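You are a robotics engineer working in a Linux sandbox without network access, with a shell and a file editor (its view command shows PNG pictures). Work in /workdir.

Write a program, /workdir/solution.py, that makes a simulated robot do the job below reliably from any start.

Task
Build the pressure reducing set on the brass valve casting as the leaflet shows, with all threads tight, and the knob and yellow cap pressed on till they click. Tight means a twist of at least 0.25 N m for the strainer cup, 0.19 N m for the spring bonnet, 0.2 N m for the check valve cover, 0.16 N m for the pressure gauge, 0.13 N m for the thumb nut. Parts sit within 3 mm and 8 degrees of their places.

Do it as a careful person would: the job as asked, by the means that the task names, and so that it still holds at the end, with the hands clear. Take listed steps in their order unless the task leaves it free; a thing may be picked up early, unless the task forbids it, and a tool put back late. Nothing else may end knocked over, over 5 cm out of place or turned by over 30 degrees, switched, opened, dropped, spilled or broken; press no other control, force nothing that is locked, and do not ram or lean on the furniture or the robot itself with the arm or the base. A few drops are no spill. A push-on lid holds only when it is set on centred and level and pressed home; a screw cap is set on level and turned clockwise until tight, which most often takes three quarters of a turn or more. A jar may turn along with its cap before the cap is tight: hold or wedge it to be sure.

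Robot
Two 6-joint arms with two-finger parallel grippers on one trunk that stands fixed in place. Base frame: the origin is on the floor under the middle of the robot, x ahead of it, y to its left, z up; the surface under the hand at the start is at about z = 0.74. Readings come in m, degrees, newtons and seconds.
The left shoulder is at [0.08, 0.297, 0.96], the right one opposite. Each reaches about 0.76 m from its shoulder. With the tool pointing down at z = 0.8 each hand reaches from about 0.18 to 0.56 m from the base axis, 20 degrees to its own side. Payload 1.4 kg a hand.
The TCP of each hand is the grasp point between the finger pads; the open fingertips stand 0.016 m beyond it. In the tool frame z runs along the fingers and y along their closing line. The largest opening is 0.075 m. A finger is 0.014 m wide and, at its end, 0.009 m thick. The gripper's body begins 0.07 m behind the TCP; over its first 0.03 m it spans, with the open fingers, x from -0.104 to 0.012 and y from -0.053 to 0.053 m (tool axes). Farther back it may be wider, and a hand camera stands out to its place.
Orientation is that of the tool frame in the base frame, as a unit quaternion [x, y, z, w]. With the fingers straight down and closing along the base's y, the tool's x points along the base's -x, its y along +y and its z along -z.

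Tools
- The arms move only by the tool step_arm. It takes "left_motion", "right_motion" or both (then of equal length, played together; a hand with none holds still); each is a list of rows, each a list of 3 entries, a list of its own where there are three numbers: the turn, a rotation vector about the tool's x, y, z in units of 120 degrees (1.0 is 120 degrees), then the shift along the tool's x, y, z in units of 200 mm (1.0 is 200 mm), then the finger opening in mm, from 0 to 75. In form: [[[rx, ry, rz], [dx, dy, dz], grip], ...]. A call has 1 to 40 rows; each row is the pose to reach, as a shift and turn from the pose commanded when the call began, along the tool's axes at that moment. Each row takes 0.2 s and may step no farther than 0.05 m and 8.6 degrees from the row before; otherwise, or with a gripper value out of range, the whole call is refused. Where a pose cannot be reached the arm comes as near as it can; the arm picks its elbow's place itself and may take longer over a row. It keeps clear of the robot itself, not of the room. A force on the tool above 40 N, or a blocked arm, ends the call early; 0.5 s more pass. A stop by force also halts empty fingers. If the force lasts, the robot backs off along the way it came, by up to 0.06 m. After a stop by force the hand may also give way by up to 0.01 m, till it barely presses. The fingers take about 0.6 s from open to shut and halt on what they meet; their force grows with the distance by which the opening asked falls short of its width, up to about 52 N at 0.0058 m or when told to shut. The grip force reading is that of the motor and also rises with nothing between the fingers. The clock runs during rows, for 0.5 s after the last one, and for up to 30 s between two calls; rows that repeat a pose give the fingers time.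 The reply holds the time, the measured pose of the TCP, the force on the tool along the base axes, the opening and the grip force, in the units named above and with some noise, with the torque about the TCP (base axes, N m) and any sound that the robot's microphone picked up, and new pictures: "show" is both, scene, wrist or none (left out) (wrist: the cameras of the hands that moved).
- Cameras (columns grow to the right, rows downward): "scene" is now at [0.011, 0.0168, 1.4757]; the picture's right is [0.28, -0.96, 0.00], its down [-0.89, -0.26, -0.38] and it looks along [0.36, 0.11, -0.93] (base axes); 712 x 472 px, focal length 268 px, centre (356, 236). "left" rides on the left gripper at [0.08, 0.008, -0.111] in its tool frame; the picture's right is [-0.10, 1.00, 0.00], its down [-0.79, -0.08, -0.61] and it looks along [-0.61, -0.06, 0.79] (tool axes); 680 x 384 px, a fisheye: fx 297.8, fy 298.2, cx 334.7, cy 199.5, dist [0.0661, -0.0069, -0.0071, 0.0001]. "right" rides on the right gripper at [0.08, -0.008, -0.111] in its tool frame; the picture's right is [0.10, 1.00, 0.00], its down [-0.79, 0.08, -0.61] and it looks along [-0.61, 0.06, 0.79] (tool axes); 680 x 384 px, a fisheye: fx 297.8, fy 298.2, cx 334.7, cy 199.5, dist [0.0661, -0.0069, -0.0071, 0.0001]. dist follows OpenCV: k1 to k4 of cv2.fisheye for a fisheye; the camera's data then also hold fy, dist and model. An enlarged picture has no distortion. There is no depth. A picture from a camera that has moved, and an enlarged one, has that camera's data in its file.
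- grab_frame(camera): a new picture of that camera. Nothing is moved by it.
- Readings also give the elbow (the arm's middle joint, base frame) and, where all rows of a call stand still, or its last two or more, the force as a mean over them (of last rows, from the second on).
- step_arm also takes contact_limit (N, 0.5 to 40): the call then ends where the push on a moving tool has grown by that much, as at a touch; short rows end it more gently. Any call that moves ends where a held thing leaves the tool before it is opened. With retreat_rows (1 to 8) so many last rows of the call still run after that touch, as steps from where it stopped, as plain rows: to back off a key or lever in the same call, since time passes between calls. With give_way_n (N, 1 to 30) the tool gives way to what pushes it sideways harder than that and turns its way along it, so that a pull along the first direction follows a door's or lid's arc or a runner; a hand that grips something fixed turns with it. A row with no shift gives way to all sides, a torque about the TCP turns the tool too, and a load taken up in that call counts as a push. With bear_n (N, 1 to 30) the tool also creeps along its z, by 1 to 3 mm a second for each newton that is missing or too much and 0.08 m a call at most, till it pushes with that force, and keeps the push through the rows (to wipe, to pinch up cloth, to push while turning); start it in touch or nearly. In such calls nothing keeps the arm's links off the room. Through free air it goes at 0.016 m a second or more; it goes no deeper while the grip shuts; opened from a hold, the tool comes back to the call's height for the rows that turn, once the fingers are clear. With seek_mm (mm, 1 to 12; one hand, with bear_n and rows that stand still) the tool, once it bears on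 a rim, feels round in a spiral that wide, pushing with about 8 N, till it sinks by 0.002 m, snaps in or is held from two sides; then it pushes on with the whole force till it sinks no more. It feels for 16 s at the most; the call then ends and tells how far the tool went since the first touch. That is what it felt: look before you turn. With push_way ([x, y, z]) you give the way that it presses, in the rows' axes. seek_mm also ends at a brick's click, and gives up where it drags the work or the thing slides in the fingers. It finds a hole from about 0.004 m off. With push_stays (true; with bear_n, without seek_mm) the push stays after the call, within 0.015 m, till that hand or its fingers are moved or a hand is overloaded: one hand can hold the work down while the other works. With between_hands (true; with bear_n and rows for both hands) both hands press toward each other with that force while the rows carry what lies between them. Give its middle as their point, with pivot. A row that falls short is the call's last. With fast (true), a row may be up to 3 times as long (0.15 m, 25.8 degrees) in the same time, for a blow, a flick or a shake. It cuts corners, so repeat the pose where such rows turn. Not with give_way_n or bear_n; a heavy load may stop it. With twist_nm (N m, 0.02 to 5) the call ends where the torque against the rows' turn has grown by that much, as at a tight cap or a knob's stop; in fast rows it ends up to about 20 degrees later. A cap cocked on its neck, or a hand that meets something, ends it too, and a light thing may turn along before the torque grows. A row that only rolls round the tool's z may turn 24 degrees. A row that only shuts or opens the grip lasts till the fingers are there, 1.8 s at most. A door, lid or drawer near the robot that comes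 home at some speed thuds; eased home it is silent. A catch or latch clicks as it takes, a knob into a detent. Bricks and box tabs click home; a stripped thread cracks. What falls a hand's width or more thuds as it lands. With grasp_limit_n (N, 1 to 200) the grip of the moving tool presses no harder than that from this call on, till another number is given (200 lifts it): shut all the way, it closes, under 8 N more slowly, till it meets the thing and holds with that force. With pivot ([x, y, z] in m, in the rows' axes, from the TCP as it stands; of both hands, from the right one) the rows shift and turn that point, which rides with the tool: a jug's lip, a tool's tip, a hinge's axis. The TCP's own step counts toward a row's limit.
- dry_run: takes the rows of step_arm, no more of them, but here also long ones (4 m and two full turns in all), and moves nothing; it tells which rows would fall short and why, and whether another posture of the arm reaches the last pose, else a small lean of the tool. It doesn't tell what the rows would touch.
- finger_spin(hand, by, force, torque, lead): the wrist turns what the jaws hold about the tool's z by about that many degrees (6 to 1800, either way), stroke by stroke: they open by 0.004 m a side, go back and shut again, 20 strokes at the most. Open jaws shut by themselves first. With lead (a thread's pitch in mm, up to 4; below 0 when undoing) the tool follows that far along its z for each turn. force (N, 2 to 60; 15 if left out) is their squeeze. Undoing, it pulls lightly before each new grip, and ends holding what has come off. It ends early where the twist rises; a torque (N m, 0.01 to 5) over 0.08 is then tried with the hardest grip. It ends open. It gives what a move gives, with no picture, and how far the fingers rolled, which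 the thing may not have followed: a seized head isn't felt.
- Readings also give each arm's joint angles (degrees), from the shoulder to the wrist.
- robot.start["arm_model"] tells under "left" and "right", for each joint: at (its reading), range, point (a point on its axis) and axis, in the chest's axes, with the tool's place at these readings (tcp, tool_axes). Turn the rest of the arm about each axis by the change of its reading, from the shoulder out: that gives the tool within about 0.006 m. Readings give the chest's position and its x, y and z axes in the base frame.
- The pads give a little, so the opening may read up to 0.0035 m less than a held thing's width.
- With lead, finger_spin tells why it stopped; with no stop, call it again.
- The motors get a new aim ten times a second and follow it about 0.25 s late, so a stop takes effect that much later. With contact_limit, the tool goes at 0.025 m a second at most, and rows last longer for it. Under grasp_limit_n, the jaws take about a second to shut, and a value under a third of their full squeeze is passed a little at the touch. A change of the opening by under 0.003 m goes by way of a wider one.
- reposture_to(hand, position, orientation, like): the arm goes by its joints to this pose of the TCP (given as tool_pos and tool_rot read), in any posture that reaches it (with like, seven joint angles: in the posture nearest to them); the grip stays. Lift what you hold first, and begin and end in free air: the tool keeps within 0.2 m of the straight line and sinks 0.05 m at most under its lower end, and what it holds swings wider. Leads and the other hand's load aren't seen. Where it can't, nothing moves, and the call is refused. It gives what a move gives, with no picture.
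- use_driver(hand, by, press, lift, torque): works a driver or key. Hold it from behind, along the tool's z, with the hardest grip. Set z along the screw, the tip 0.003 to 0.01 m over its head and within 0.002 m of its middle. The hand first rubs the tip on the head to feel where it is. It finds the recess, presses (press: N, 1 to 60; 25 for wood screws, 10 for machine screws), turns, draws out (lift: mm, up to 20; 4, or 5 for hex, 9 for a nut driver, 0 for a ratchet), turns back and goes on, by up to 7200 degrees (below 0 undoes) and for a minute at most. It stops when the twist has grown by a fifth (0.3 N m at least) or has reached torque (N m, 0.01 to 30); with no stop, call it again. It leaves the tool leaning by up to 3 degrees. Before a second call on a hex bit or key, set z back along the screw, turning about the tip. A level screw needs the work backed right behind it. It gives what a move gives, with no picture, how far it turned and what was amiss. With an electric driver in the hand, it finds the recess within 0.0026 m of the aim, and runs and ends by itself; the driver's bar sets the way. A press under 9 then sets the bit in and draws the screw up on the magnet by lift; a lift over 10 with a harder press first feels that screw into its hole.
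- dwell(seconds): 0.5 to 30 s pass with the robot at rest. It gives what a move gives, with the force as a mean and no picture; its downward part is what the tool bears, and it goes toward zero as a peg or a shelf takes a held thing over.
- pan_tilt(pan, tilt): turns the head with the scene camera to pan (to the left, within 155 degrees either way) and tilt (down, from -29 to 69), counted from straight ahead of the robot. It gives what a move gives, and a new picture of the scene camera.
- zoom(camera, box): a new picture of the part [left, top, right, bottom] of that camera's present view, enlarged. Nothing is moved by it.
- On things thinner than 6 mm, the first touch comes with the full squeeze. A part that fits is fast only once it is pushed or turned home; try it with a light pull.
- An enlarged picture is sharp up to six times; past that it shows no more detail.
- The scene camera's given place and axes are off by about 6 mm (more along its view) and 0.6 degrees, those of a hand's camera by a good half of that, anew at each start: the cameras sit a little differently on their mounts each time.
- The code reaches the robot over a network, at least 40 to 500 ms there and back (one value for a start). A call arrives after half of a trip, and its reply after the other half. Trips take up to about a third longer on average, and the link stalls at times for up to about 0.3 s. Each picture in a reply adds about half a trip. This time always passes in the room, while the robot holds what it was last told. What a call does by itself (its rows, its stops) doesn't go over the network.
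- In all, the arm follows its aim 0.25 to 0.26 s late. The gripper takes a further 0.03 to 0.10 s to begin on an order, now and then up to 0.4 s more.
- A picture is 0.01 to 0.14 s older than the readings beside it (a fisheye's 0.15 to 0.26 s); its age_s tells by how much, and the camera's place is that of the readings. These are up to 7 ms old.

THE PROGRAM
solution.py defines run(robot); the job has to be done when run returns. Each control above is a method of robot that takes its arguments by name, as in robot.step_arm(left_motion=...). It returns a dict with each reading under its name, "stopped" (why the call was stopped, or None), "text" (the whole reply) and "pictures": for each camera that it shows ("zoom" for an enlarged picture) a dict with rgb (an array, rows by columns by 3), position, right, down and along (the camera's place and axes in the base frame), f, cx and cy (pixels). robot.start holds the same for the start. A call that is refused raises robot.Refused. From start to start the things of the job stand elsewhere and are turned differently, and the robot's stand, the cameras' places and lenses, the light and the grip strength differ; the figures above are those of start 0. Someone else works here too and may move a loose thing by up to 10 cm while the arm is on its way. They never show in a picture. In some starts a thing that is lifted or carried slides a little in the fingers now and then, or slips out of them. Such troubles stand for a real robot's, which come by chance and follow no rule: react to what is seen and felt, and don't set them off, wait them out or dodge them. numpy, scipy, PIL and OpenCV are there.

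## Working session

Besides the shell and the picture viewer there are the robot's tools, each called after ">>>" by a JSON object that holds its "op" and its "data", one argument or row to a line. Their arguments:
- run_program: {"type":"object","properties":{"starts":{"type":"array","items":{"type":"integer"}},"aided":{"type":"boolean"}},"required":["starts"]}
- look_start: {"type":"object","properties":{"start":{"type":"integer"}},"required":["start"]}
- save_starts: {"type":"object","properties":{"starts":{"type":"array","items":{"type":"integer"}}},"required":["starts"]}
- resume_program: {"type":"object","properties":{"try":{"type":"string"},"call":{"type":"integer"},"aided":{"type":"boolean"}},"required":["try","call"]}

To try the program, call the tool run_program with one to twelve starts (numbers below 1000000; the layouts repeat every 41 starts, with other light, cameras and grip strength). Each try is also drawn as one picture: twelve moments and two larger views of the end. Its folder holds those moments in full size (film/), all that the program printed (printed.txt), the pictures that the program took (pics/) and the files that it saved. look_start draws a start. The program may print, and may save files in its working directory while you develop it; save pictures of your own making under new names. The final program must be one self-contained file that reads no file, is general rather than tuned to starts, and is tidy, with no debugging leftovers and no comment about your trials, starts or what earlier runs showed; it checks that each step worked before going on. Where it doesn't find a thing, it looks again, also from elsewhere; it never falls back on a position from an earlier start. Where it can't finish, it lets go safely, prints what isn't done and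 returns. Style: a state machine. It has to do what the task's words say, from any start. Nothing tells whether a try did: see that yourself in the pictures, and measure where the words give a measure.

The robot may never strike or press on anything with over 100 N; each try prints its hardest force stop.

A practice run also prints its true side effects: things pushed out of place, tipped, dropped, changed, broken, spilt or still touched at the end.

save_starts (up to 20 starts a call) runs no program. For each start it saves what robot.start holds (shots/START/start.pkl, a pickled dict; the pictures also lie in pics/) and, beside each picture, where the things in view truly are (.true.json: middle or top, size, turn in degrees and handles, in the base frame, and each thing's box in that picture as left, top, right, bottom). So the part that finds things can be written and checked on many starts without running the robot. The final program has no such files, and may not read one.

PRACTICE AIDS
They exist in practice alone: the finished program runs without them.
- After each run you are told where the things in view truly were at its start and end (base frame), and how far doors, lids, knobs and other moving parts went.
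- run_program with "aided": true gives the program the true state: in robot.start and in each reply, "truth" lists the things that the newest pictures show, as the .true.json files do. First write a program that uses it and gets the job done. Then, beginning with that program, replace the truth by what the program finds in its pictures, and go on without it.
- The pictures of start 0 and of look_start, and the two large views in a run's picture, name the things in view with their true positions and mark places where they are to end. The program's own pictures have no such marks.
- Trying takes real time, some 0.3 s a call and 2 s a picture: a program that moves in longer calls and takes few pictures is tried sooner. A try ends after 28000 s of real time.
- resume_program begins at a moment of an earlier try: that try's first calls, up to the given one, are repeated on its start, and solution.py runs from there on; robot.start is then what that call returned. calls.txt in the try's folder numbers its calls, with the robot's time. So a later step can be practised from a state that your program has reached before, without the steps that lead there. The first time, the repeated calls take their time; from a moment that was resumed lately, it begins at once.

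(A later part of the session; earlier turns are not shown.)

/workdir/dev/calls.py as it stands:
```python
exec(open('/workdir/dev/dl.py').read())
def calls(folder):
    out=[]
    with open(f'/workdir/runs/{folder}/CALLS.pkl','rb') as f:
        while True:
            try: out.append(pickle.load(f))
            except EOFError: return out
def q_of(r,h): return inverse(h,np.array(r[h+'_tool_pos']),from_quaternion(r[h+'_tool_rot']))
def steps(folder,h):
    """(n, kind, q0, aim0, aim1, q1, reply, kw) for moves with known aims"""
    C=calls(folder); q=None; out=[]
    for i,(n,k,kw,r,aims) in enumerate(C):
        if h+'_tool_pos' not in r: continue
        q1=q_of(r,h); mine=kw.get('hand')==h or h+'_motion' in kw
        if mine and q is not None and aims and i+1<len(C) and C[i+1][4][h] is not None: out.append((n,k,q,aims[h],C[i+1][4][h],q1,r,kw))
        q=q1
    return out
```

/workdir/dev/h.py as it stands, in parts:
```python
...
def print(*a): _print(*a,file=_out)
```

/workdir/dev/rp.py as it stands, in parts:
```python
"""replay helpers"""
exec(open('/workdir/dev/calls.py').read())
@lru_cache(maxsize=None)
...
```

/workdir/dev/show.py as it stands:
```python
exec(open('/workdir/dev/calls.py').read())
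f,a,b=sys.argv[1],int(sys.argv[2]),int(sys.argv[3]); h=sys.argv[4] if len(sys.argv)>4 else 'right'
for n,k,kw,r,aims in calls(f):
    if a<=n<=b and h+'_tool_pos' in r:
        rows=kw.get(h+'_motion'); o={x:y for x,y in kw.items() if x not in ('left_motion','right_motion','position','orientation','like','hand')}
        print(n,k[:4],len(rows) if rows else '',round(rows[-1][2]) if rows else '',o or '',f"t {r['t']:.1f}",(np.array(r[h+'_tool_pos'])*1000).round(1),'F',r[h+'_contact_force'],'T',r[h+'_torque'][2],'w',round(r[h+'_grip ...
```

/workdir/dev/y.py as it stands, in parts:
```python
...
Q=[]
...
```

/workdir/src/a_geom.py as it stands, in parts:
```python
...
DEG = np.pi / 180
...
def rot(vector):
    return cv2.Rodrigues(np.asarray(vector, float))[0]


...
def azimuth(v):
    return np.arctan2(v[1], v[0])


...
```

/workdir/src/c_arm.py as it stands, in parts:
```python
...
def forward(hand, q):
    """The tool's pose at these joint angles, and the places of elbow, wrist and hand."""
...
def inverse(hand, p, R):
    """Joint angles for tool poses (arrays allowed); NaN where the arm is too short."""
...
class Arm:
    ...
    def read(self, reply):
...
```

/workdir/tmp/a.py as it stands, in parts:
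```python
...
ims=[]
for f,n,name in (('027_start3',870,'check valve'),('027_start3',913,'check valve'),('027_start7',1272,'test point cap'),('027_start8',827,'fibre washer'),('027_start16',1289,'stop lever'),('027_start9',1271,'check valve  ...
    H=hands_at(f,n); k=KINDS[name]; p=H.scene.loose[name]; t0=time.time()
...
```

View /workdir/tmp/m.png

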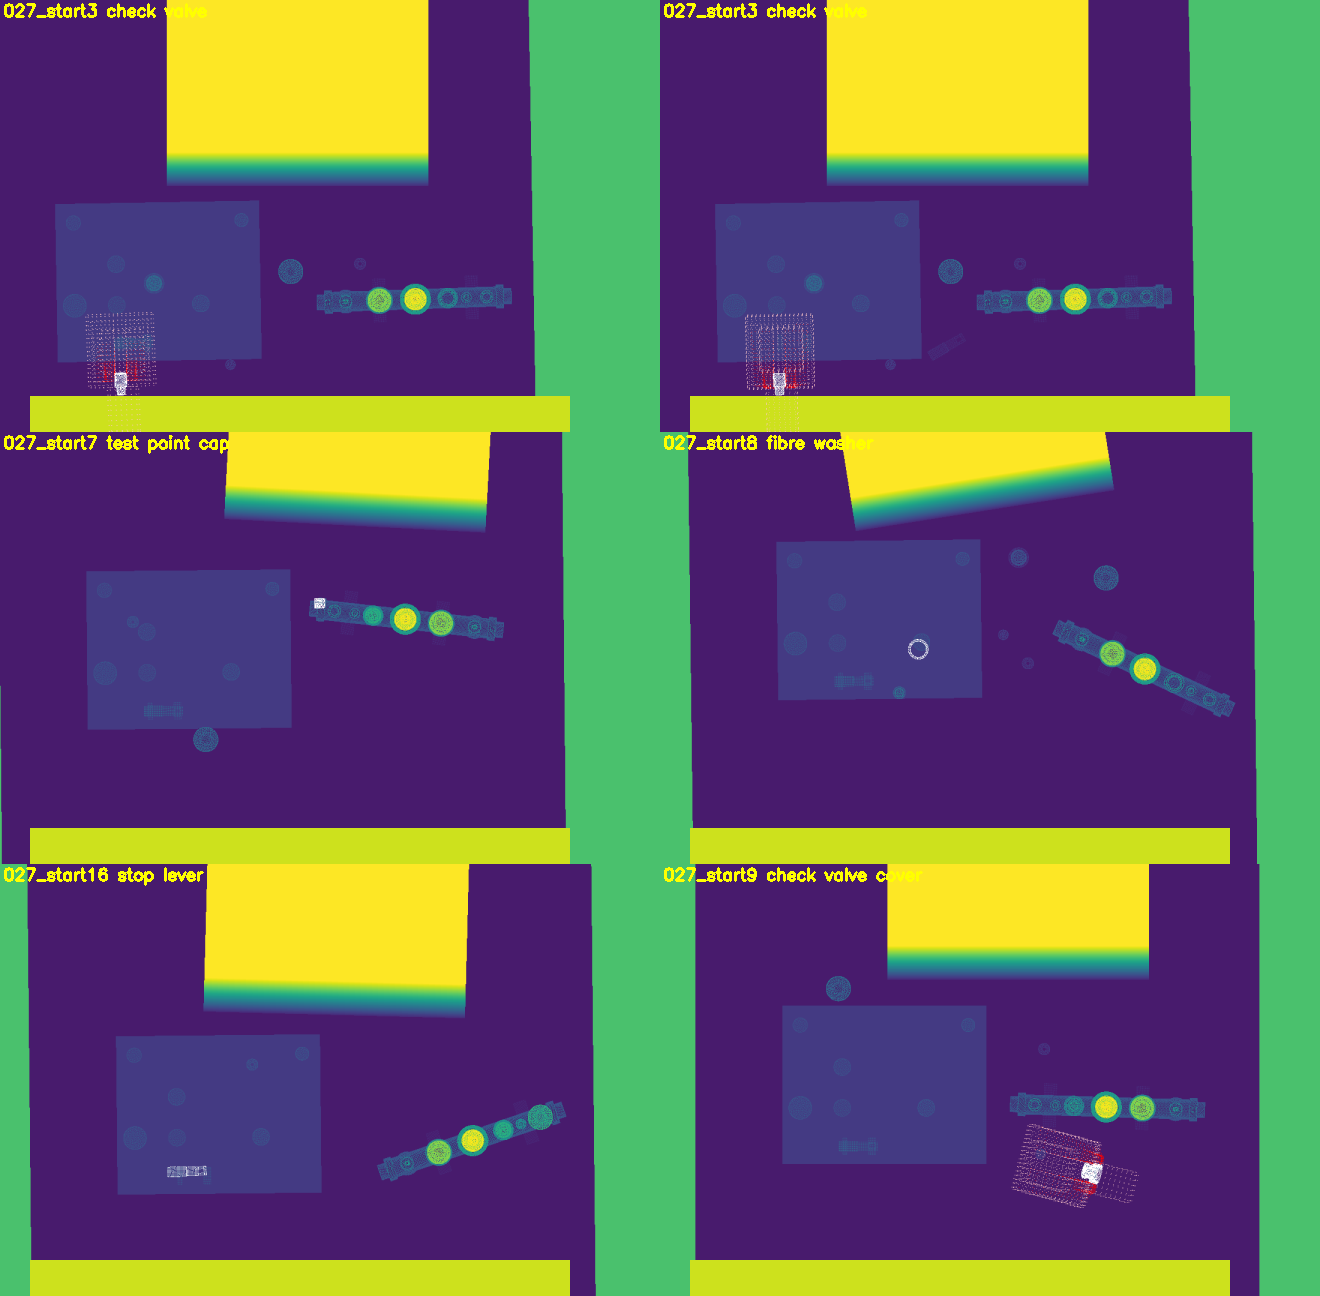

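```bash
cd /workdir; cat > dev/tr.py <<'E'
"""tr.py folder name...: changes of the true place of things over a run"""
exec(open('/workdir/dev/calls.py').read())
C=calls(sys.argv[1]); thr=float(os.environ.get('THR',2))
for name in sys.argv[2:]:
    last=None; ln=0; print('--',name)
    for n,k,kw,r,aims in C:
        for o in r.get('truth') or []:
            if o['name']==name:
                v=np.r_[np.array(o['centre'])*1000,o['tilt']/2,o['yaw']*(name in('valve casting','kit board','stop lever'))]
                if last is None or np.abs(v-last).max()>thr: print(' ',ln,'->',n,f"t {r['t']:.0f}",o['centre'],'yaw',o['yaw'],'tilt',o['tilt']); last=v
                ln=n
E
python3 - <<'E'
exec(open('/workdir/dev/calls.py').read())
C=calls('027_start3')
print(sorted({o['name'] for c in C for o in c[3].get('truth') or []}))
for n,k,kw,r,a in C:
    if 868<=n<=913 and k=='dry_run':
        h=list(kw)[0][:-7]; q=a[h]; p,R,_=forward(h,q); t,s,g=kw[h+'_motion'][-1]; P=p+R@np.array(s)*.2; Q=R@rot(np.array(t)*120*DEG)
        print(n,h,P*1000,'pitch',round(np.arctan2(Q[2,0],-Q[2,2])/DEG),'yaw',round(azimuth(Q[:,1])/DEG-90),inverse(h,P,Q)/DEG,r['text'][:330].replace('\n',' '))
E
python3 dev/tr.py 027_start8 'kit board' 'fibre washer' 'test point cap' 'valve casting';python3 dev/tr.py 027_start16 'kit board' 'pressure gauge'; python3 dev/tr.py 027_start7 'test point cap' 'valve casting'
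```

```text
['brown site box right front ear', 'brown site box right inner wall', 'check valve', 'check valve cover', 'clip pack', 'coil spring', 'cup seal', 'diaphragm', 'fibre washer', 'olive pack', 'pressure gauge', 'reducer cartridge', 'reducer kit board', 'reducer leaflet', 'setting knob', 'slip ring', 'spring bonnet', 'spring plate', 'stop lever', 'strainer cup', 'strainer mesh', 'test point cap', 'thumb nut', 'valve casting']
868 left [181.9  293.2  761.28] pitch 11 yaw 2 [ -8.45  17.67 149.08  25.54   7.09 -12.36] left hand would fall short: row 6, 7, 8 (row 6: the arm would meet the robot's body; short by 0.023 m and 2.0 degrees; another posture of the arm reaches the last pose)
869 left [176.   296.41 759.32] pitch 17 yaw -1 [  2.04  22.61 145.9   28.79  -3.88   4.62] left hand would fall short: row 6, 7, 8 (row 6: the arm would meet the robot's body; short by 0.016 m and 1.0 degrees; another posture of the arm reaches the last pose)
870 left [191.79 294.98 764.43] pitch -1 yaw 1 [ -3.7    5.16 158.16  15.68   2.37  -4.42] left hand would fall short: row 5, 6, 7, 8 (row 5: the arm would meet the robot's body; short by 0.012 m and 0.0 degrees; no clear posture reaches the last pose from here; it does with the tool turned by [-11.0, 10.0, 0.0] degrees about the base axes)
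871 left [188.92 295.01 761.65] pitch 23 yaw 0 [ -2.26  29.24 137.52  36.28   0.89  -3.25] every row is in reach
872 left [250.53 278.77 778.48] pitch 1 yaw -91 [-19.66   6.71 151.01  21.88   0.87  70.94] every row is in reach
886 right [318.2  -54.93 810.62] pitch 1 yaw -268 [ 48.43  34.89  98.85  46.99  -0.04 -43.83] every row is in reach
888 left [236.26  16.11 759.72] pitch -1 yaw -62 [-58.68  38.43 106.5   34.08   0.27   2.88] every row is in reach
897 left [191.89 295.65 764.51] pitch -1 yaw 1 [ -3.41   5.14 158.15  15.71   2.38  -4.45] left hand would fall short: row 5, 6, 7, 8 (row 5: the arm would meet the robot's body; short by 0.004 m and 1.0 degrees; no clear posture reaches the last pose from here; it does with the tool turned by [-11.0, 10.0, 0.0] degrees about the base axes)
898 left [181.22 297.14 761.02] pitch 11 yaw -1 [  2.79  16.84 149.93  24.51  -4.21   4.52] left hand would fall short: row 6, 7, 8 (row 6: the arm would meet the robot's body; short by 0.029 m and 7.0 degrees; another posture of the arm reaches the last pose)
899 left [182.67 293.39 764.25] pitch 11 yaw 3 [ -8.25  16.96 148.8   26.53   7.07 -12.47] left hand would fall short: row 6, 7, 8 (row 6: the arm would meet the robot's body; short by 0.025 m and 6.0 degrees; another posture of the arm reaches the last pose)
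900 left [184.78 299.96 765.1 ] pitch -1 yaw -2 [ 11.26   6.27 158.16  17.32 -12.    13.71] left hand would fall short: row 6, 7, 8 (row 6: the arm would meet the robot's body; short by 0.037 m and 9.0 degrees; no clear posture reaches the last pose from here; it does with the tool turned by [-10.0, 11.0, -2.0] degrees about the base axes)
901 left [189.03 295.82 761.72] pitch 23 yaw 1 [ -1.97  29.22 137.51  36.29   0.96  -3.28] every row is in reach
907 left [180.08 297.34 757.44] pitch 5 yaw 0 [ -3.07  11.75 155.57  17.99   2.08  -2.95] left hand would fall short: row 3, 4, 5, 6, 7, 8 (row 3: the arm would meet the robot's body; short by 0.005 m and 3.0 degrees; no clear posture reaches the last pose from here; it does with the tool turned by [-11.0, 11.0, 1.0] degrees about the base axes)
908 left [187.71 302.1  763.33] pitch 5 yaw 0 [ 11.06  13.64 151.96  22.34 -11.06  12.68] left hand would fall short: row 4, 5, 6, 7, 8 (row 4: the arm would meet the robot's body; short by 0.008 m and 6.0 degrees; no clear posture reaches the last pose from here; it does with the tool turned by [-11.0, 11.0, -1.0] degrees about the base axes)
909 left [181.54 299.43 760.44] pitch 17 yaw 0 [  3.23  23.41 144.18  30.13  -3.87   4.98] left hand would fall short: row 5, 6, 7 (row 5: the arm would meet the robot's body; short by 0.004 m and 1.0 degrees; another posture of the arm reaches the last pose)
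910 left [189.46 292.44 764.2 ] pitch 5 yaw 0 [-16.34  15.3  150.47  24.02  14.79 -18.23] left hand would fall short: row 4, 5, 6, 7, 8 (row 4: the arm would meet the robot's body; short by 0.006 m and 4.0 degrees; another posture of the arm reaches the last pose)
911 left [176.3  295.54 760.75] pitch 17 yaw 0 [ -8.13  23.28 145.02  30.15   6.83 -10.25] left hand would fall short: row 5, 6, 7, 8 (row 5: the arm would meet the robot's body; short by 0.006 m and 2.0 degrees; another posture of the arm reaches the last pose)
912 left [180.08 297.34 757.44] pitch 5 yaw 0 [ -3.07  11.75 155.57  17.99   2.08  -2.95] left hand would fall short: row 3, 4, 5, 6, 7, 8 (row 3: the arm would meet the robot's body; short by 0.005 m and 3.0 degrees; no clear posture reaches the last pose from here; it does with the tool turned by [-11.0, 11.0, 1.0] degrees about the base axes)
913 left [190.   297.94 763.02] pitch 23 yaw 0 [ -1.94  29.37 136.97  37.02   1.42  -2.32] every row is in reach
-- kit board
-- fibre washer
  0 -> 1 t 1 [0.464, 0.06, 0.766] yaw -90.0 tilt 0
  700 -> 701 t 899 [0.453, 0.072, 0.766] yaw -93.0 tilt 0
-- test point cap
  0 -> 1 t 1 [0.475, -0.077, 0.748] yaw 46.0 tilt 0
  700 -> 701 t 899 [0.447, -0.052, 0.748] yaw 15.0 tilt 90
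  1187 -> 1188 t 1507 [0.447, -0.052, 0.776] yaw 16.0 tilt 89
  1188 -> 1189 t 1510 [0.356, -0.177, 0.775] yaw 150.0 tilt 90
  1193 -> 1194 t 1514 [0.356, -0.177, 0.753] yaw 150.0 tilt 89
  1194 -> 1195 t 1516 [0.355, -0.177, 0.748] yaw 150.0 tilt 89
  1215 -> 1216 t 1537 [0.357, -0.179, 0.778] yaw 150.0 tilt 89
  1216 -> 1217 t 1539 [0.336, 0.024, 0.78] yaw 149.0 tilt 149
  1221 -> 1222 t 1544 [0.334, 0.025, 0.776] yaw 149.0 tilt 149
  1224 -> 1225 t 1547 [0.334, 0.025, 0.755] yaw 149.0 tilt 150
  1225 -> 1226 t 1548 [0.334, 0.024, 0.751] yaw 148.0 tilt 150
  1226 -> 1227 t 1550 [0.331, 0.018, 0.748] yaw 148.0 tilt 180
  1245 -> 1246 t 1569 [0.335, 0.021, 0.777] yaw 148.0 tilt 180
  1246 -> 1247 t 1573 [0.377, -0.389, 0.896] yaw 3.0 tilt 179
  1247 -> 1248 t 1574 [0.377, -0.388, 0.82] yaw 3.0 tilt 179
  1254 -> 1255 t 1580 [0.377, -0.391, 0.812] yaw 3.0 tilt 179
  1255 -> 1256 t 1581 [0.377, -0.389, 0.809] yaw 3.0 tilt 179
  1257 -> 1258 t 1582 [0.378, -0.39, 0.806] yaw 3.0 tilt 179
  1258 -> 1259 t 1583 [0.378, -0.39, 0.802] yaw 3.0 tilt 179
  1261 -> 1262 t 1602 [0.379, -0.39, 0.821] yaw 3.0 tilt 175
  1262 -> 1263 t 1604 [0.377, -0.391, 0.844] yaw 3.0 tilt 179
  1263 -> 1264 t 1604 [0.377, -0.39, 0.817] yaw 3.0 tilt 178
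  1270 -> 1271 t 1610 [0.379, -0.388, 0.813] yaw 3.0 tilt 179
  1272 -> 1273 t 1612 [0.378, -0.389, 0.808] yaw 3.0 tilt 179
  1274 -> 1275 t 1614 [0.377, -0.388, 0.802] yaw 3.0 tilt 179
  1277 -> 1278 t 1632 [0.378, -0.388, 0.82] yaw 3.0 tilt 176
  1278 -> 1279 t 1634 [0.379, -0.39, 0.846] yaw 3.0 tilt 179
  1279 -> 1280 t 1635 [0.377, -0.389, 0.819] yaw 3.0 tilt 179
  1286 -> 1287 t 1640 [0.376, -0.388, 0.811] yaw 3.0 tilt 179
  1289 -> 1290 t 1643 [0.378, -0.389, 0.806] yaw 3.0 tilt 179
  1290 -> 1291 t 1644 [0.378, -0.389, 0.802] yaw 3.0 tilt 180
  1292 -> 1293 t 1662 [0.378, -0.389, 0.802] yaw 2.0 tilt 175
  1294 -> 1295 t 1664 [0.377, -0.388, 0.819] yaw 2.0 tilt 176
  1295 -> 1296 t 1665 [0.376, -0.389, 0.845] yaw 3.0 tilt 179
  1296 -> 1297 t 1666 [0.377, -0.389, 0.819] yaw 3.0 tilt 179
  1303 -> 1304 t 1671 [0.377, -0.389, 0.812] yaw 3.0 tilt 179
  1304 -> 1305 t 1672 [0.376, -0.389, 0.809] yaw 3.0 tilt 179
  1306 -> 1307 t 1674 [0.377, -0.389, 0.806] yaw 3.0 tilt 179
  1307 -> 1308 t 1675 [0.377, -0.389, 0.802] yaw 3.0 tilt 179
  1311 -> 1312 t 1695 [0.378, -0.39, 0.82] yaw 4.0 tilt 176
  1312 -> 1313 t 1696 [0.377, -0.389, 0.843] yaw 3.0 tilt 179
  1313 -> 1314 t 1697 [0.378, -0.389, 0.821] yaw 3.0 tilt 179
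  1320 -> 1321 t 1702 [0.377, -0.388, 0.812] yaw 3.0 tilt 179
  1322 -> 1323 t 1704 [0.378, -0.389, 0.808] yaw 3.0 tilt 179
  1324 -> 1325 t 1706 [0.377, -0.388, 0.802] yaw 3.0 tilt 179
  1328 -> 1329 t 1726 [0.377, -0.389, 0.82] yaw 2.0 tilt 176
  1330 -> 1331 t 1730 [0.377, -0.389, 0.915] yaw 2.0 tilt 176
  1331 -> 1332 t 1732 [0.358, -0.175, 0.898] yaw 118.0 tilt 179
  1332 -> 1333 t 1734 [0.356, -0.176, 0.773] yaw 118.0 tilt 179
  1335 -> 1336 t 1736 [0.357, -0.176, 0.752] yaw 118.0 tilt 179
  1336 -> 1337 t 1738 [0.356, -0.176, 0.749] yaw 118.0 tilt 179
  1373 -> 1374 t 1772 [0.356, -0.175, 0.778] yaw 117.0 tilt 179
  1374 -> 1375 t 1776 [0.375, -0.391, 0.897] yaw -20.0 tilt 180
  1375 -> 1376 t 1777 [0.378, -0.391, 0.818] yaw -21.0 tilt 180
  1382 -> 1383 t 1782 [0.377, -0.389, 0.812] yaw -21.0 tilt 180
  1384 -> 1385 t 1784 [0.379, -0.388, 0.808] yaw -20.0 tilt 180
  1385 -> 1386 t 1785 [0.378, -0.388, 0.805] yaw -20.0 tilt 180
  1386 -> 1387 t 1786 [0.378, -0.388, 0.802] yaw -21.0 tilt 180
  1387 -> 1388 t 1803 [0.377, -0.388, 0.802] yaw -22.0 tilt 175
  1389 -> 1390 t 1805 [0.378, -0.387, 0.819] yaw -22.0 tilt 175
  1390 -> 1391 t 1807 [0.378, -0.389, 0.844] yaw -21.0 tilt 179
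  1391 -> 1392 t 1807 [0.376, -0.388, 0.818] yaw -21.0 tilt 179
  1398 -> 1399 t 1813 [0.378, -0.389, 0.812] yaw -21.0 tilt 179
  1400 -> 1401 t 1815 [0.38, -0.388, 0.809] yaw -21.0 tilt 180
  1401 -> 1402 t 1815 [0.378, -0.388, 0.805] yaw -21.0 tilt 180
  1402 -> 1403 t 1817 [0.378, -0.388, 0.802] yaw -21.0 tilt 180
  1403 -> 1404 t 1834 [0.378, -0.388, 0.802] yaw -23.0 tilt 175
  1405 -> 1406 t 1836 [0.379, -0.388, 0.82] yaw -23.0 tilt 175
  1406 -> 1407 t 1837 [0.378, -0.389, 0.845] yaw -22.0 tilt 179
  1407 -> 1408 t 1838 [0.377, -0.388, 0.82] yaw -21.0 tilt 179
  1414 -> 1415 t 1844 [0.378, -0.388, 0.812] yaw -21.0 tilt 179
  1415 -> 1416 t 1844 [0.378, -0.388, 0.809] yaw -21.0 tilt 179
  1418 -> 1419 t 1847 [0.378, -0.388, 0.802] yaw -21.0 tilt 180
  1420 -> 1421 t 1865 [0.379, -0.39, 0.802] yaw -21.0 tilt 175
  1422 -> 1423 t 1867 [0.38, -0.391, 0.821] yaw -21.0 tilt 175
  1423 -> 1424 t 1868 [0.378, -0.392, 0.845] yaw -22.0 tilt 179
  1424 -> 1425 t 1869 [0.378, -0.388, 0.821] yaw -22.0 tilt 179
  1431 -> 1432 t 1875 [0.378, -0.388, 0.812] yaw -22.0 tilt 179
  1433 -> 1434 t 1876 [0.378, -0.388, 0.808] yaw -22.0 tilt 180
  1435 -> 1436 t 1878 [0.379, -0.389, 0.802] yaw -22.0 tilt 180
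  1436 -> 1437 t 1895 [0.379, -0.39, 0.802] yaw -21.0 tilt 174
  1438 -> 1439 t 1897 [0.379, -0.391, 0.82] yaw -21.0 tilt 174
  1439 -> 1440 t 1898 [0.379, -0.39, 0.845] yaw -22.0 tilt 179
  1440 -> 1441 t 1899 [0.38, -0.39, 0.82] yaw -22.0 tilt 179
  1447 -> 1448 t 1905 [0.378, -0.389, 0.812] yaw -22.0 tilt 179
  1449 -> 1450 t 1906 [0.378, -0.389, 0.808] yaw -22.0 tilt 179
  1451 -> 1452 t 1908 [0.378, -0.389, 0.802] yaw -22.0 tilt 180
  1452 -> 1453 t 1925 [0.379, -0.39, 0.802] yaw -21.0 tilt 174
  1454 -> 1455 t 1927 [0.378, -0.391, 0.821] yaw -21.0 tilt 174
  1456 -> 1457 t 1931 [0.379, -0.391, 0.915] yaw -21.0 tilt 174
  1457 -> 1458 t 1933 [0.356, -0.177, 0.899] yaw 108.0 tilt 179
  1458 -> 1459 t 1935 [0.355, -0.177, 0.775] yaw 108.0 tilt 179
  1461 -> 1462 t 1938 [0.354, -0.177, 0.753] yaw 108.0 tilt 180
  1462 -> 1463 t 1939 [0.354, -0.177, 0.749] yaw 108.0 tilt 179
  1496 -> 1497 t 1972 [0.355, -0.176, 0.78] yaw 108.0 tilt 180
  1497 -> 1498 t 1975 [0.376, -0.391, 0.896] yaw -15.0 tilt 180
  1498 -> 1499 t 1976 [0.377, -0.391, 0.819] yaw -15.0 tilt 180
  1505 -> 1506 t 1982 [0.377, -0.39, 0.813] yaw -15.0 tilt 180
  1506 -> 1507 t 1983 [0.377, -0.389, 0.81] yaw -15.0 tilt 180
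  1508 -> 1509 t 1984 [0.379, -0.389, 0.807] yaw -15.0 tilt 180
  1509 -> 1510 t 1986 [0.38, -0.389, 0.802] yaw -15.0 tilt 179
  1513 -> 1514 t 2006 [0.379, -0.389, 0.82] yaw -16.0 tilt 175
  1514 -> 1515 t 2007 [0.379, -0.388, 0.845] yaw -15.0 tilt 179
  1515 -> 1516 t 2008 [0.377, -0.389, 0.82] yaw -15.0 tilt 179
  1522 -> 1523 t 2014 [0.378, -0.389, 0.813] yaw -14.0 tilt 179
  1523 -> 1524 t 2015 [0.376, -0.388, 0.809] yaw -14.0 tilt 179
  1525 -> 1526 t 2016 [0.379, -0.389, 0.807] yaw -14.0 tilt 179
  1526 -> 1527 t 2018 [0.379, -0.389, 0.802] yaw -14.0 tilt 179
  1530 -> 1531 t 2038 [0.381, -0.389, 0.821] yaw -15.0 tilt 176
  1531 -> 1532 t 2039 [0.379, -0.388, 0.845] yaw -14.0 tilt 179
  1532 -> 1533 t 2040 [0.378, -0.388, 0.82] yaw -14.0 tilt 179
  1539 -> 1540 t 2045 [0.378, -0.389, 0.813] yaw -14.0 tilt 179
  1541 -> 1542 t 2047 [0.377, -0.389, 0.808] yaw -14.0 tilt 179
  1542 -> 1543 t 2048 [0.377, -0.389, 0.805] yaw -14.0 tilt 179
  1543 -> 1544 t 2049 [0.378, -0.389, 0.802] yaw -14.0 tilt 180
  1545 -> 1546 t 2067 [0.378, -0.389, 0.802] yaw -15.0 tilt 175
  1547 -> 1548 t 2069 [0.379, -0.389, 0.82] yaw -15.0 tilt 175
  1548 -> 1549 t 2070 [0.376, -0.391, 0.844] yaw -14.0 tilt 179
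  1549 -> 1550 t 2071 [0.376, -0.389, 0.819] yaw -14.0 tilt 179
  1556 -> 1557 t 2077 [0.376, -0.388, 0.812] yaw -14.0 tilt 179
  1557 -> 1558 t 2078 [0.379, -0.389, 0.811] yaw -14.0 tilt 179
  1559 -> 1560 t 2080 [0.378, -0.389, 0.806] yaw -14.0 tilt 179
  1560 -> 1561 t 2081 [0.378, -0.389, 0.802] yaw -14.0 tilt 179
  1563 -> 1564 t 2100 [0.379, -0.388, 0.821] yaw -15.0 tilt 176
  1564 -> 1565 t 2101 [0.377, -0.388, 0.845] yaw -14.0 tilt 179
  1565 -> 1566 t 2102 [0.378, -0.388, 0.818] yaw -14.0 tilt 179
  1572 -> 1573 t 2108 [0.378, -0.388, 0.813] yaw -14.0 tilt 179
  1574 -> 1575 t 2109 [0.378, -0.388, 0.809] yaw -14.0 tilt 179
  1575 -> 1576 t 2110 [0.377, -0.387, 0.805] yaw -13.0 tilt 179
  1576 -> 1577 t 2111 [0.375, -0.387, 0.81] yaw -13.0 tilt 179
  1577 -> 1578 t 2112 [0.379, -0.388, 0.813] yaw -14.0 tilt 180
  1578 -> 1579 t 2112 [0.382, -0.39, 0.813] yaw -14.0 tilt 179
  1579 -> 1580 t 2113 [0.378, -0.388, 0.806] yaw -14.0 tilt 179
  1580 -> 1581 t 2114 [0.378, -0.388, 0.802] yaw -14.0 tilt 179
  1584 -> 1585 t 2135 [0.378, -0.388, 0.82] yaw -14.0 tilt 176
  1586 -> 1587 t 2138 [0.378, -0.388, 0.915] yaw -14.0 tilt 176
  1587 -> 1588 t 2140 [0.355, -0.177, 0.899] yaw 101.0 tilt 179
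  1588 -> 1589 t 2142 [0.353, -0.177, 0.775] yaw 101.0 tilt 179
  1591 -> 1592 t 2145 [0.356, -0.175, 0.754] yaw 101.0 tilt 179
  1592 -> 1593 t 2146 [0.355, -0.176, 0.749] yaw 101.0 tilt 179
  1629 -> 1630 t 2182 [0.353, -0.175, 0.777] yaw 102.0 tilt 179
  1630 -> 1631 t 2185 [0.378, -0.389, 0.898] yaw -16.0 tilt 179
  1631 -> 1632 t 2186 [0.376, -0.387, 0.818] yaw -16.0 tilt 180
  1638 -> 1639 t 2192 [0.376, -0.388, 0.812] yaw -16.0 tilt 180
  1640 -> 1641 t 2193 [0.38, -0.39, 0.809] yaw -16.0 tilt 179
  1642 -> 1643 t 2196 [0.377, -0.389, 0.802] yaw -16.0 tilt 180
  1646 -> 1647 t 2216 [0.378, -0.389, 0.82] yaw -16.0 tilt 175
  1647 -> 1648 t 2217 [0.377, -0.389, 0.843] yaw -16.0 tilt 179
  1648 -> 1649 t 2218 [0.377, -0.389, 0.819] yaw -16.0 tilt 179
  1655 -> 1656 t 2223 [0.378, -0.389, 0.813] yaw -15.0 tilt 179
  1656 -> 1657 t 2224 [0.377, -0.389, 0.81] yaw -15.0 tilt 179
  1658 -> 1659 t 2226 [0.378, -0.389, 0.806] yaw -15.0 tilt 180
  1659 -> 1660 t 2227 [0.379, -0.389, 0.802] yaw -16.0 tilt 180
  1661 -> 1662 t 2245 [0.378, -0.389, 0.802] yaw -16.0 tilt 175
  1663 -> 1664 t 2247 [0.379, -0.389, 0.82] yaw -16.0 tilt 175
  1664 -> 1665 t 2248 [0.377, -0.39, 0.845] yaw -16.0 tilt 179
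  1665 -> 1666 t 2249 [0.377, -0.39, 0.818] yaw -16.0 tilt 179
  1672 -> 1673 t 2255 [0.377, -0.39, 0.813] yaw -15.0 tilt 179
  1674 -> 1675 t 2256 [0.378, -0.389, 0.808] yaw -15.0 tilt 179
  1676 -> 1677 t 2259 [0.377, -0.388, 0.802] yaw -15.0 tilt 180
  1678 -> 1679 t 2276 [0.377, -0.388, 0.802] yaw -16.0 tilt 175
  1680 -> 1681 t 2279 [0.38, -0.389, 0.822] yaw -16.0 tilt 176
  1681 -> 1682 t 2280 [0.379, -0.39, 0.846] yaw -15.0 tilt 180
  1682 -> 1683 t 2280 [0.378, -0.389, 0.819] yaw -15.0 tilt 179
  1689 -> 1690 t 2286 [0.378, -0.389, 0.814] yaw -15.0 tilt 179
  1690 -> 1691 t 2287 [0.378, -0.388, 0.811] yaw -15.0 tilt 180
  1691 -> 1692 t 2288 [0.378, -0.388, 0.808] yaw -15.0 tilt 180
  1693 -> 1694 t 2290 [0.379, -0.388, 0.802] yaw -15.0 tilt 180
  1697 -> 1698 t 2310 [0.379, -0.389, 0.821] yaw -16.0 tilt 176
  1698 -> 1699 t 2311 [0.379, -0.389, 0.848] yaw -15.0 tilt 180
  1699 -> 1700 t 2312 [0.378, -0.387, 0.818] yaw -15.0 tilt 179
  1706 -> 1707 t 2318 [0.378, -0.387, 0.813] yaw -14.0 tilt 179
  1708 -> 1709 t 2320 [0.377, -0.389, 0.808] yaw -15.0 tilt 179
  1710 -> 1711 t 2322 [0.377, -0.389, 0.802] yaw -15.0 tilt 179
  1713 -> 1714 t 2341 [0.377, -0.389, 0.821] yaw -15.0 tilt 175
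  1715 -> 1716 t 2344 [0.377, -0.389, 0.915] yaw -15.0 tilt 175
  1716 -> 1717 t 2346 [0.356, -0.174, 0.897] yaw 96.0 tilt 179
  1717 -> 1718 t 2348 [0.354, -0.175, 0.773] yaw 96.0 tilt 179
  1720 -> 1721 t 2350 [0.355, -0.176, 0.753] yaw 96.0 tilt 179
  1721 -> 1722 t 2352 [0.355, -0.177, 0.749] yaw 95.0 tilt 179
-- valve casting
  0 -> 1 t 1 [0.419, -0.318, 0.773] yaw -110.0 tilt 0
  262 -> 263 t 312 [0.417, -0.315, 0.773] yaw -113.0 tilt 0
  662 -> 663 t 853 [0.416, -0.312, 0.773] yaw -116.0 tilt 0
  2003 -> 2004 t 2814 [0.415, -0.31, 0.773] yaw -119.0 tilt 0
-- kit board
-- pressure gauge
  0 -> 1067 t 1404 [0.45, -0.195, 0.761] yaw -17.0 tilt 180
  1097 -> 1098 t 1438 [0.45, -0.192, 0.784] yaw -17.0 tilt 179
  1099 -> 1100 t 1441 [0.314, 0.008, 0.795] yaw -46.0 tilt 91
  1104 -> 1105 t 1446 [0.312, 0.011, 0.776] yaw -45.0 tilt 90
  1110 -> 1111 t 1453 [0.296, 0.013, 0.775] yaw -70.0 tilt 90
  1133 -> 1134 t 1477 [0.298, 0.012, 0.803] yaw -70.0 tilt 90
  1134 -> 1135 t 1481 [0.4, -0.108, 0.785] yaw -31.0 tilt 90
  1139 -> 1140 t 1485 [0.401, -0.108, 0.764] yaw -31.0 tilt 90
  1140 -> 1141 t 1487 [0.4, -0.108, 0.76] yaw -30.0 tilt 90
  1156 -> 1157 t 1506 [0.399, -0.107, 0.786] yaw -29.0 tilt 90
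  1158 -> 1159 t 1509 [0.314, 0.005, 0.842] yaw 2.0 tilt 1
  1159 -> 1160 t 1510 [0.313, 0.008, 0.796] yaw 2.0 tilt 1
  1164 -> 1165 t 1514 [0.312, 0.009, 0.776] yaw 2.0 tilt 1
  1182 -> 1183 t 1536 [0.315, 0.01, 0.802] yaw 2.0 tilt 1
  1183 -> 1184 t 1538 [0.39, -0.413, 0.833] yaw -78.0 tilt 0
  1184 -> 1185 t 1539 [0.389, -0.412, 0.829] yaw -78.0 tilt 0
  1191 -> 1192 t 1547 [0.391, -0.406, 0.821] yaw -78.0 tilt 0
  1192 -> 1193 t 1548 [0.39, -0.406, 0.817] yaw -78.0 tilt 1
  1193 -> 1194 t 1549 [0.394, -0.406, 0.816] yaw -78.0 tilt 0
  1194 -> 1195 t 1550 [0.392, -0.405, 0.812] yaw -78.0 tilt 0
  1195 -> 1196 t 1550 [0.392, -0.405, 0.818] yaw -78.0 tilt 1
  1196 -> 1197 t 1551 [0.395, -0.406, 0.821] yaw -78.0 tilt 0
  1197 -> 1198 t 1552 [0.395, -0.406, 0.818] yaw -78.0 tilt 0
  1198 -> 1199 t 1553 [0.392, -0.405, 0.815] yaw -78.0 tilt 0
  1199 -> 1200 t 1554 [0.392, -0.406, 0.804] yaw -78.0 tilt 0
  1219 -> 1220 t 1607 [0.392, -0.407, 0.801] yaw -77.0 tilt 0
-- test point cap
  0 -> 1 t 1 [0.527, -0.039, 0.748] yaw 4.0 tilt 89
  333 -> 334 t 523 [0.54, -0.038, 0.748] yaw -176.0 tilt 90
-- valve casting
  0 -> 1 t 1 [0.486, -0.179, 0.773] yaw 95.0 tilt 0
  325 -> 326 t 512 [0.493, -0.181, 0.773] yaw 89.0 tilt 0
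  333 -> 334 t 523 [0.497, -0.184, 0.773] yaw 86.0 tilt 0
  1184 -> 1185 t 1653 [0.499, -0.185, 0.773] yaw 83.0 tilt 0
  2376 -> 2377 t 3416 [0.5, -0.182, 0.773] yaw 82.0 tilt 0
```

```bash
cd /workdir; python3 dev/show.py 027_start8 690 704 right | cut -c1-200; python3 dev/show.py 027_start8 695 704 left | cut -c1-170;  sed -n '/== setting knob/,/== fibre/p' runs/027_start8/OUT.txt | cut -c1-160|head -24; THR=3 python3 dev/tr.py 027_start16 'reducer kit board' 'stop lever' | head -12;  THR=3 python3 dev/tr.py 027_start8 'reducer kit board' 'setting knob'| head -20
```

```text
691 dwel   {'seconds': 0.5} t 887.7 [ 290.4 -384.9  974.5] F [2.5, -1.0, 1.5] T 0.0 w 75.0 0.0 roll -17.3  
693 repo    t 889.0 [ 290.3 -384.9  974.5] F [3.1, -0.1, 1.5] T -0.03 w 75.0 0.1 roll -17.3  
694 step    t 890.0 [ 290.3 -384.9  974.5] F [3.5, -0.7, 1.2] T -0.04 w 75.0 0.1 roll -17.3  
695 repo    t 890.8 [ 290.2 -385.1  974.2] F [4.4, 0.3, 1.2] T 0.0 w 75.0 0.1 roll -17.3  
696 repo    t 891.6 [ 290.2 -385.2  974.2] F [3.0, -0.9, 1.7] T -0.03 w 75.0 0.1 roll -17.3  
697 repo    t 892.4 [ 290.1 -385.2  974.2] F [3.4, -0.6, 1.0] T -0.01 w 75.0 0.0 roll -17.3  
698 repo    t 893.2 [ 290.1 -385.2  974.2] F [2.6, -0.7, 1.6] T -0.02 w 75.0 0.1 roll -17.3  
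699 step    t 894.6 [ 290.  -385.2  974.3] F [2.7, -1.0, 1.3] T -0.04 w 75.0 0.1 roll -17.3  
700 step    t 895.8 [ 289.9 -385.2  974.3] F [2.1, 0.0, 2.3] T -0.08 w 75.0 0.1 roll -17.3  
701 step   {'fast': True} t 899.4 [ 289.7 -385.2  974.2] F [2.9, -0.5, 0.8] T 0.0 w 75.0 0.0 roll -17.3  
702 step    t 900.4 [ 289.7 -385.2  974.2] F [3.6, -0.7, 1.3] T -0.01 w 75.0 0.1 roll -17.4  
703 dwel   {'seconds': 0.5} t 901.4 [ 289.5 -385.2  974. ] F [2.3, -0.6, 1.1] T -0.04 w 75.0 0.1 roll -17.4  
695 repo    t 890.8 [513.6 -89.6 762.5] F [-0.7, 0.5, 1.9] T 0.0 w 50.2 0.1 roll 3.4  
696 repo    t 891.6 [512.9 -90.5 763. ] F [-0.2, 2.7, -0.2] T -0.02 w 50.2 0.0 roll 3.4  
697 repo    t 892.4 [512.3 -90.8 762.3] F [-0.5, 1.2, 1.6] T -0.02 w 50.2 0.1 roll 3.4  
698 repo    t 893.2 [513.2 -91.1 763.3] F [-0.9, 0.5, 0.0] T 0.01 w 50.2 0.0 roll 3.4  
699 step 1 0  t 894.6 [513.4 -91.  763.3] F [1.0, -1.8, -0.2] T 0.0 w 32.3 49.7 roll 3.4  
700 step 3 0  t 895.8 [510.9 -87.8 783.7] F [1.7, -1.3, -3.2] T 0.02 w 32.3 49.5 roll 3.2  
701 step 10 0 {'fast': True} t 899.4 [320.   22.7 794.1] F [-0.1, -0.7, -0.5] T 0.09 w 32.3 49.6 roll -65.4  
702 step 1 0  t 900.4 [320.1  22.4 786.7] F [-1.6, 6.4, 2.3] T 0.02 w 32.3 49.7 roll -65.5  
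703 dwel   {'seconds': 0.5} t 901.4 [320.1  22.4 786.8] F [0.6, 3.3, 1.4] T 0.05 w 32.3 50.1 roll -65.5  
== setting knob t 880
  look l setting knob mat 1 c0.76 s0.76 [0.72] moved [ 1.14 -0.13  0.16] tilt 180 180 n 692
    closed at [ 0.98 -0.09  2.37]
  pick l setting knob c 6.7 lean 132 at [ 0.52 -0.09] w 34/32.3 ok True t 896
    held [0.47] d [-0.42  0.14  0.75] axis [46.47  0.13]
  put [0.33 0.02 0.76] q 1
  look l setting knob mat 0 c0.00 s0.49 [] moved None tilt None 89 n 720
  look l setting knob mat 1 c0.00 s0.95 [0.76] moved [-14.44  -7.35   0.01] tilt 89 89 n 725
  pick l setting knob c 8.4 lean 42 at [0.34 0.03] w 34/49.9 ok False t 929
  look r setting knob mat 1 c0.99 s0.97 [0.79] moved [-1.98  2.8  -0.04] tilt 88 89 n 735
    closed at [ 0.5   0.29 -0.2 ]
  pick r setting knob c 0.8 lean -90 at [0.32 0.02] w 34/32.1 ok True t 947
    held [0.71] d [ 0.67  0.2  -0.05] axis [-57.29  -0.34]
  put [ 0.36 -0.18  0.76] q 1
  look l setting knob mat 1 c0.95 s0.87 [0.89] moved [-0.05 -2.1   0.14] tilt 90 90 n 760
    closed at [-1.21  1.5  -2.37]
  pick l setting knob c 7.2 lean 42 at [ 0.37 -0.17] w 34/32.1 ok True t 977
    held [0.95] d [-0.87  0.03 -0.01] axis [38.36 -0.2 ]
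  put [ 0.36 -0.08  0.74] q 0
  look r setting knob mat 1 c1.07 s1.07 [0.95] moved [-2.49  0.8  -0.01] tilt 0 0 n 789
    closed at [0.76 0.12 1.39]
  pick r setting knob c 0.9 lean 0 at [ 0.36 -0.08] w 34/32.5 ok True t 1004
    yaw -5 span -120 125 d 365
    held [0.92] d [-1.03  0.41 -0.  ] axis [ 0.2  -0.16]
-- reducer kit board
  0 -> 1080 t 1408 [0.408, 0.141, 0.754] yaw -89.0 tilt 0
  1099 -> 1100 t 1441 [0.402, 0.148, 0.754] yaw -91.0 tilt 0
-- stop lever
  0 -> 1 t 1 [0.3, 0.174, 0.766] yaw -90.0 tilt 0
  998 -> 999 t 1326 [0.305, 0.183, 0.766] yaw -89.0 tilt 0
  1099 -> 1100 t 1441 [0.301, 0.193, 0.766] yaw -91.0 tilt 0
-- reducer kit board
  0 -> 850 t 1053 [0.496, 0.139, 0.754] yaw -94.0 tilt 0
-- setting knob
  0 -> 1 t 1 [0.52, -0.096, 0.749] yaw -151.0 tilt 180
  699 -> 700 t 896 [0.519, -0.091, 0.768] yaw -152.0 tilt 180
  700 -> 701 t 899 [0.333, 0.027, 0.788] yaw 131.0 tilt 98
  701 -> 702 t 900 [0.333, 0.026, 0.781] yaw 131.0 tilt 98
  709 -> 710 t 908 [0.333, 0.023, 0.762] yaw 131.0 tilt 98
  710 -> 711 t 909 [0.333, 0.024, 0.757] yaw 131.0 tilt 98
  711 -> 712 t 910 [0.328, 0.025, 0.757] yaw 134.0 tilt 90
  714 -> 715 t 915 [0.319, 0.02, 0.757] yaw 111.0 tilt 89
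  743 -> 744 t 947 [0.319, 0.018, 0.787] yaw 111.0 tilt 89
  744 -> 745 t 949 [0.36, -0.176, 0.78] yaw 149.0 tilt 91
  749 -> 750 t 953 [0.358, -0.176, 0.76] yaw 148.0 tilt 91
  772 -> 773 t 977 [0.356, -0.178, 0.785] yaw 150.0 tilt 89
  773 -> 774 t 979 [0.348, -0.082, 0.782] yaw 120.0 tilt 7
  774 -> 775 t 980 [0.347, -0.078, 0.779] yaw 120.0 tilt 7
  778 -> 779 t 983 [0.347, -0.078, 0.752] yaw 120.0 tilt 6
  797 -> 798 t 1004 [0.348, -0.079, 0.776] yaw 122.0 tilt 0
  798 -> 799 t 1006 [0.419, -0.316, 0.888] yaw 79.0 tilt 0
```

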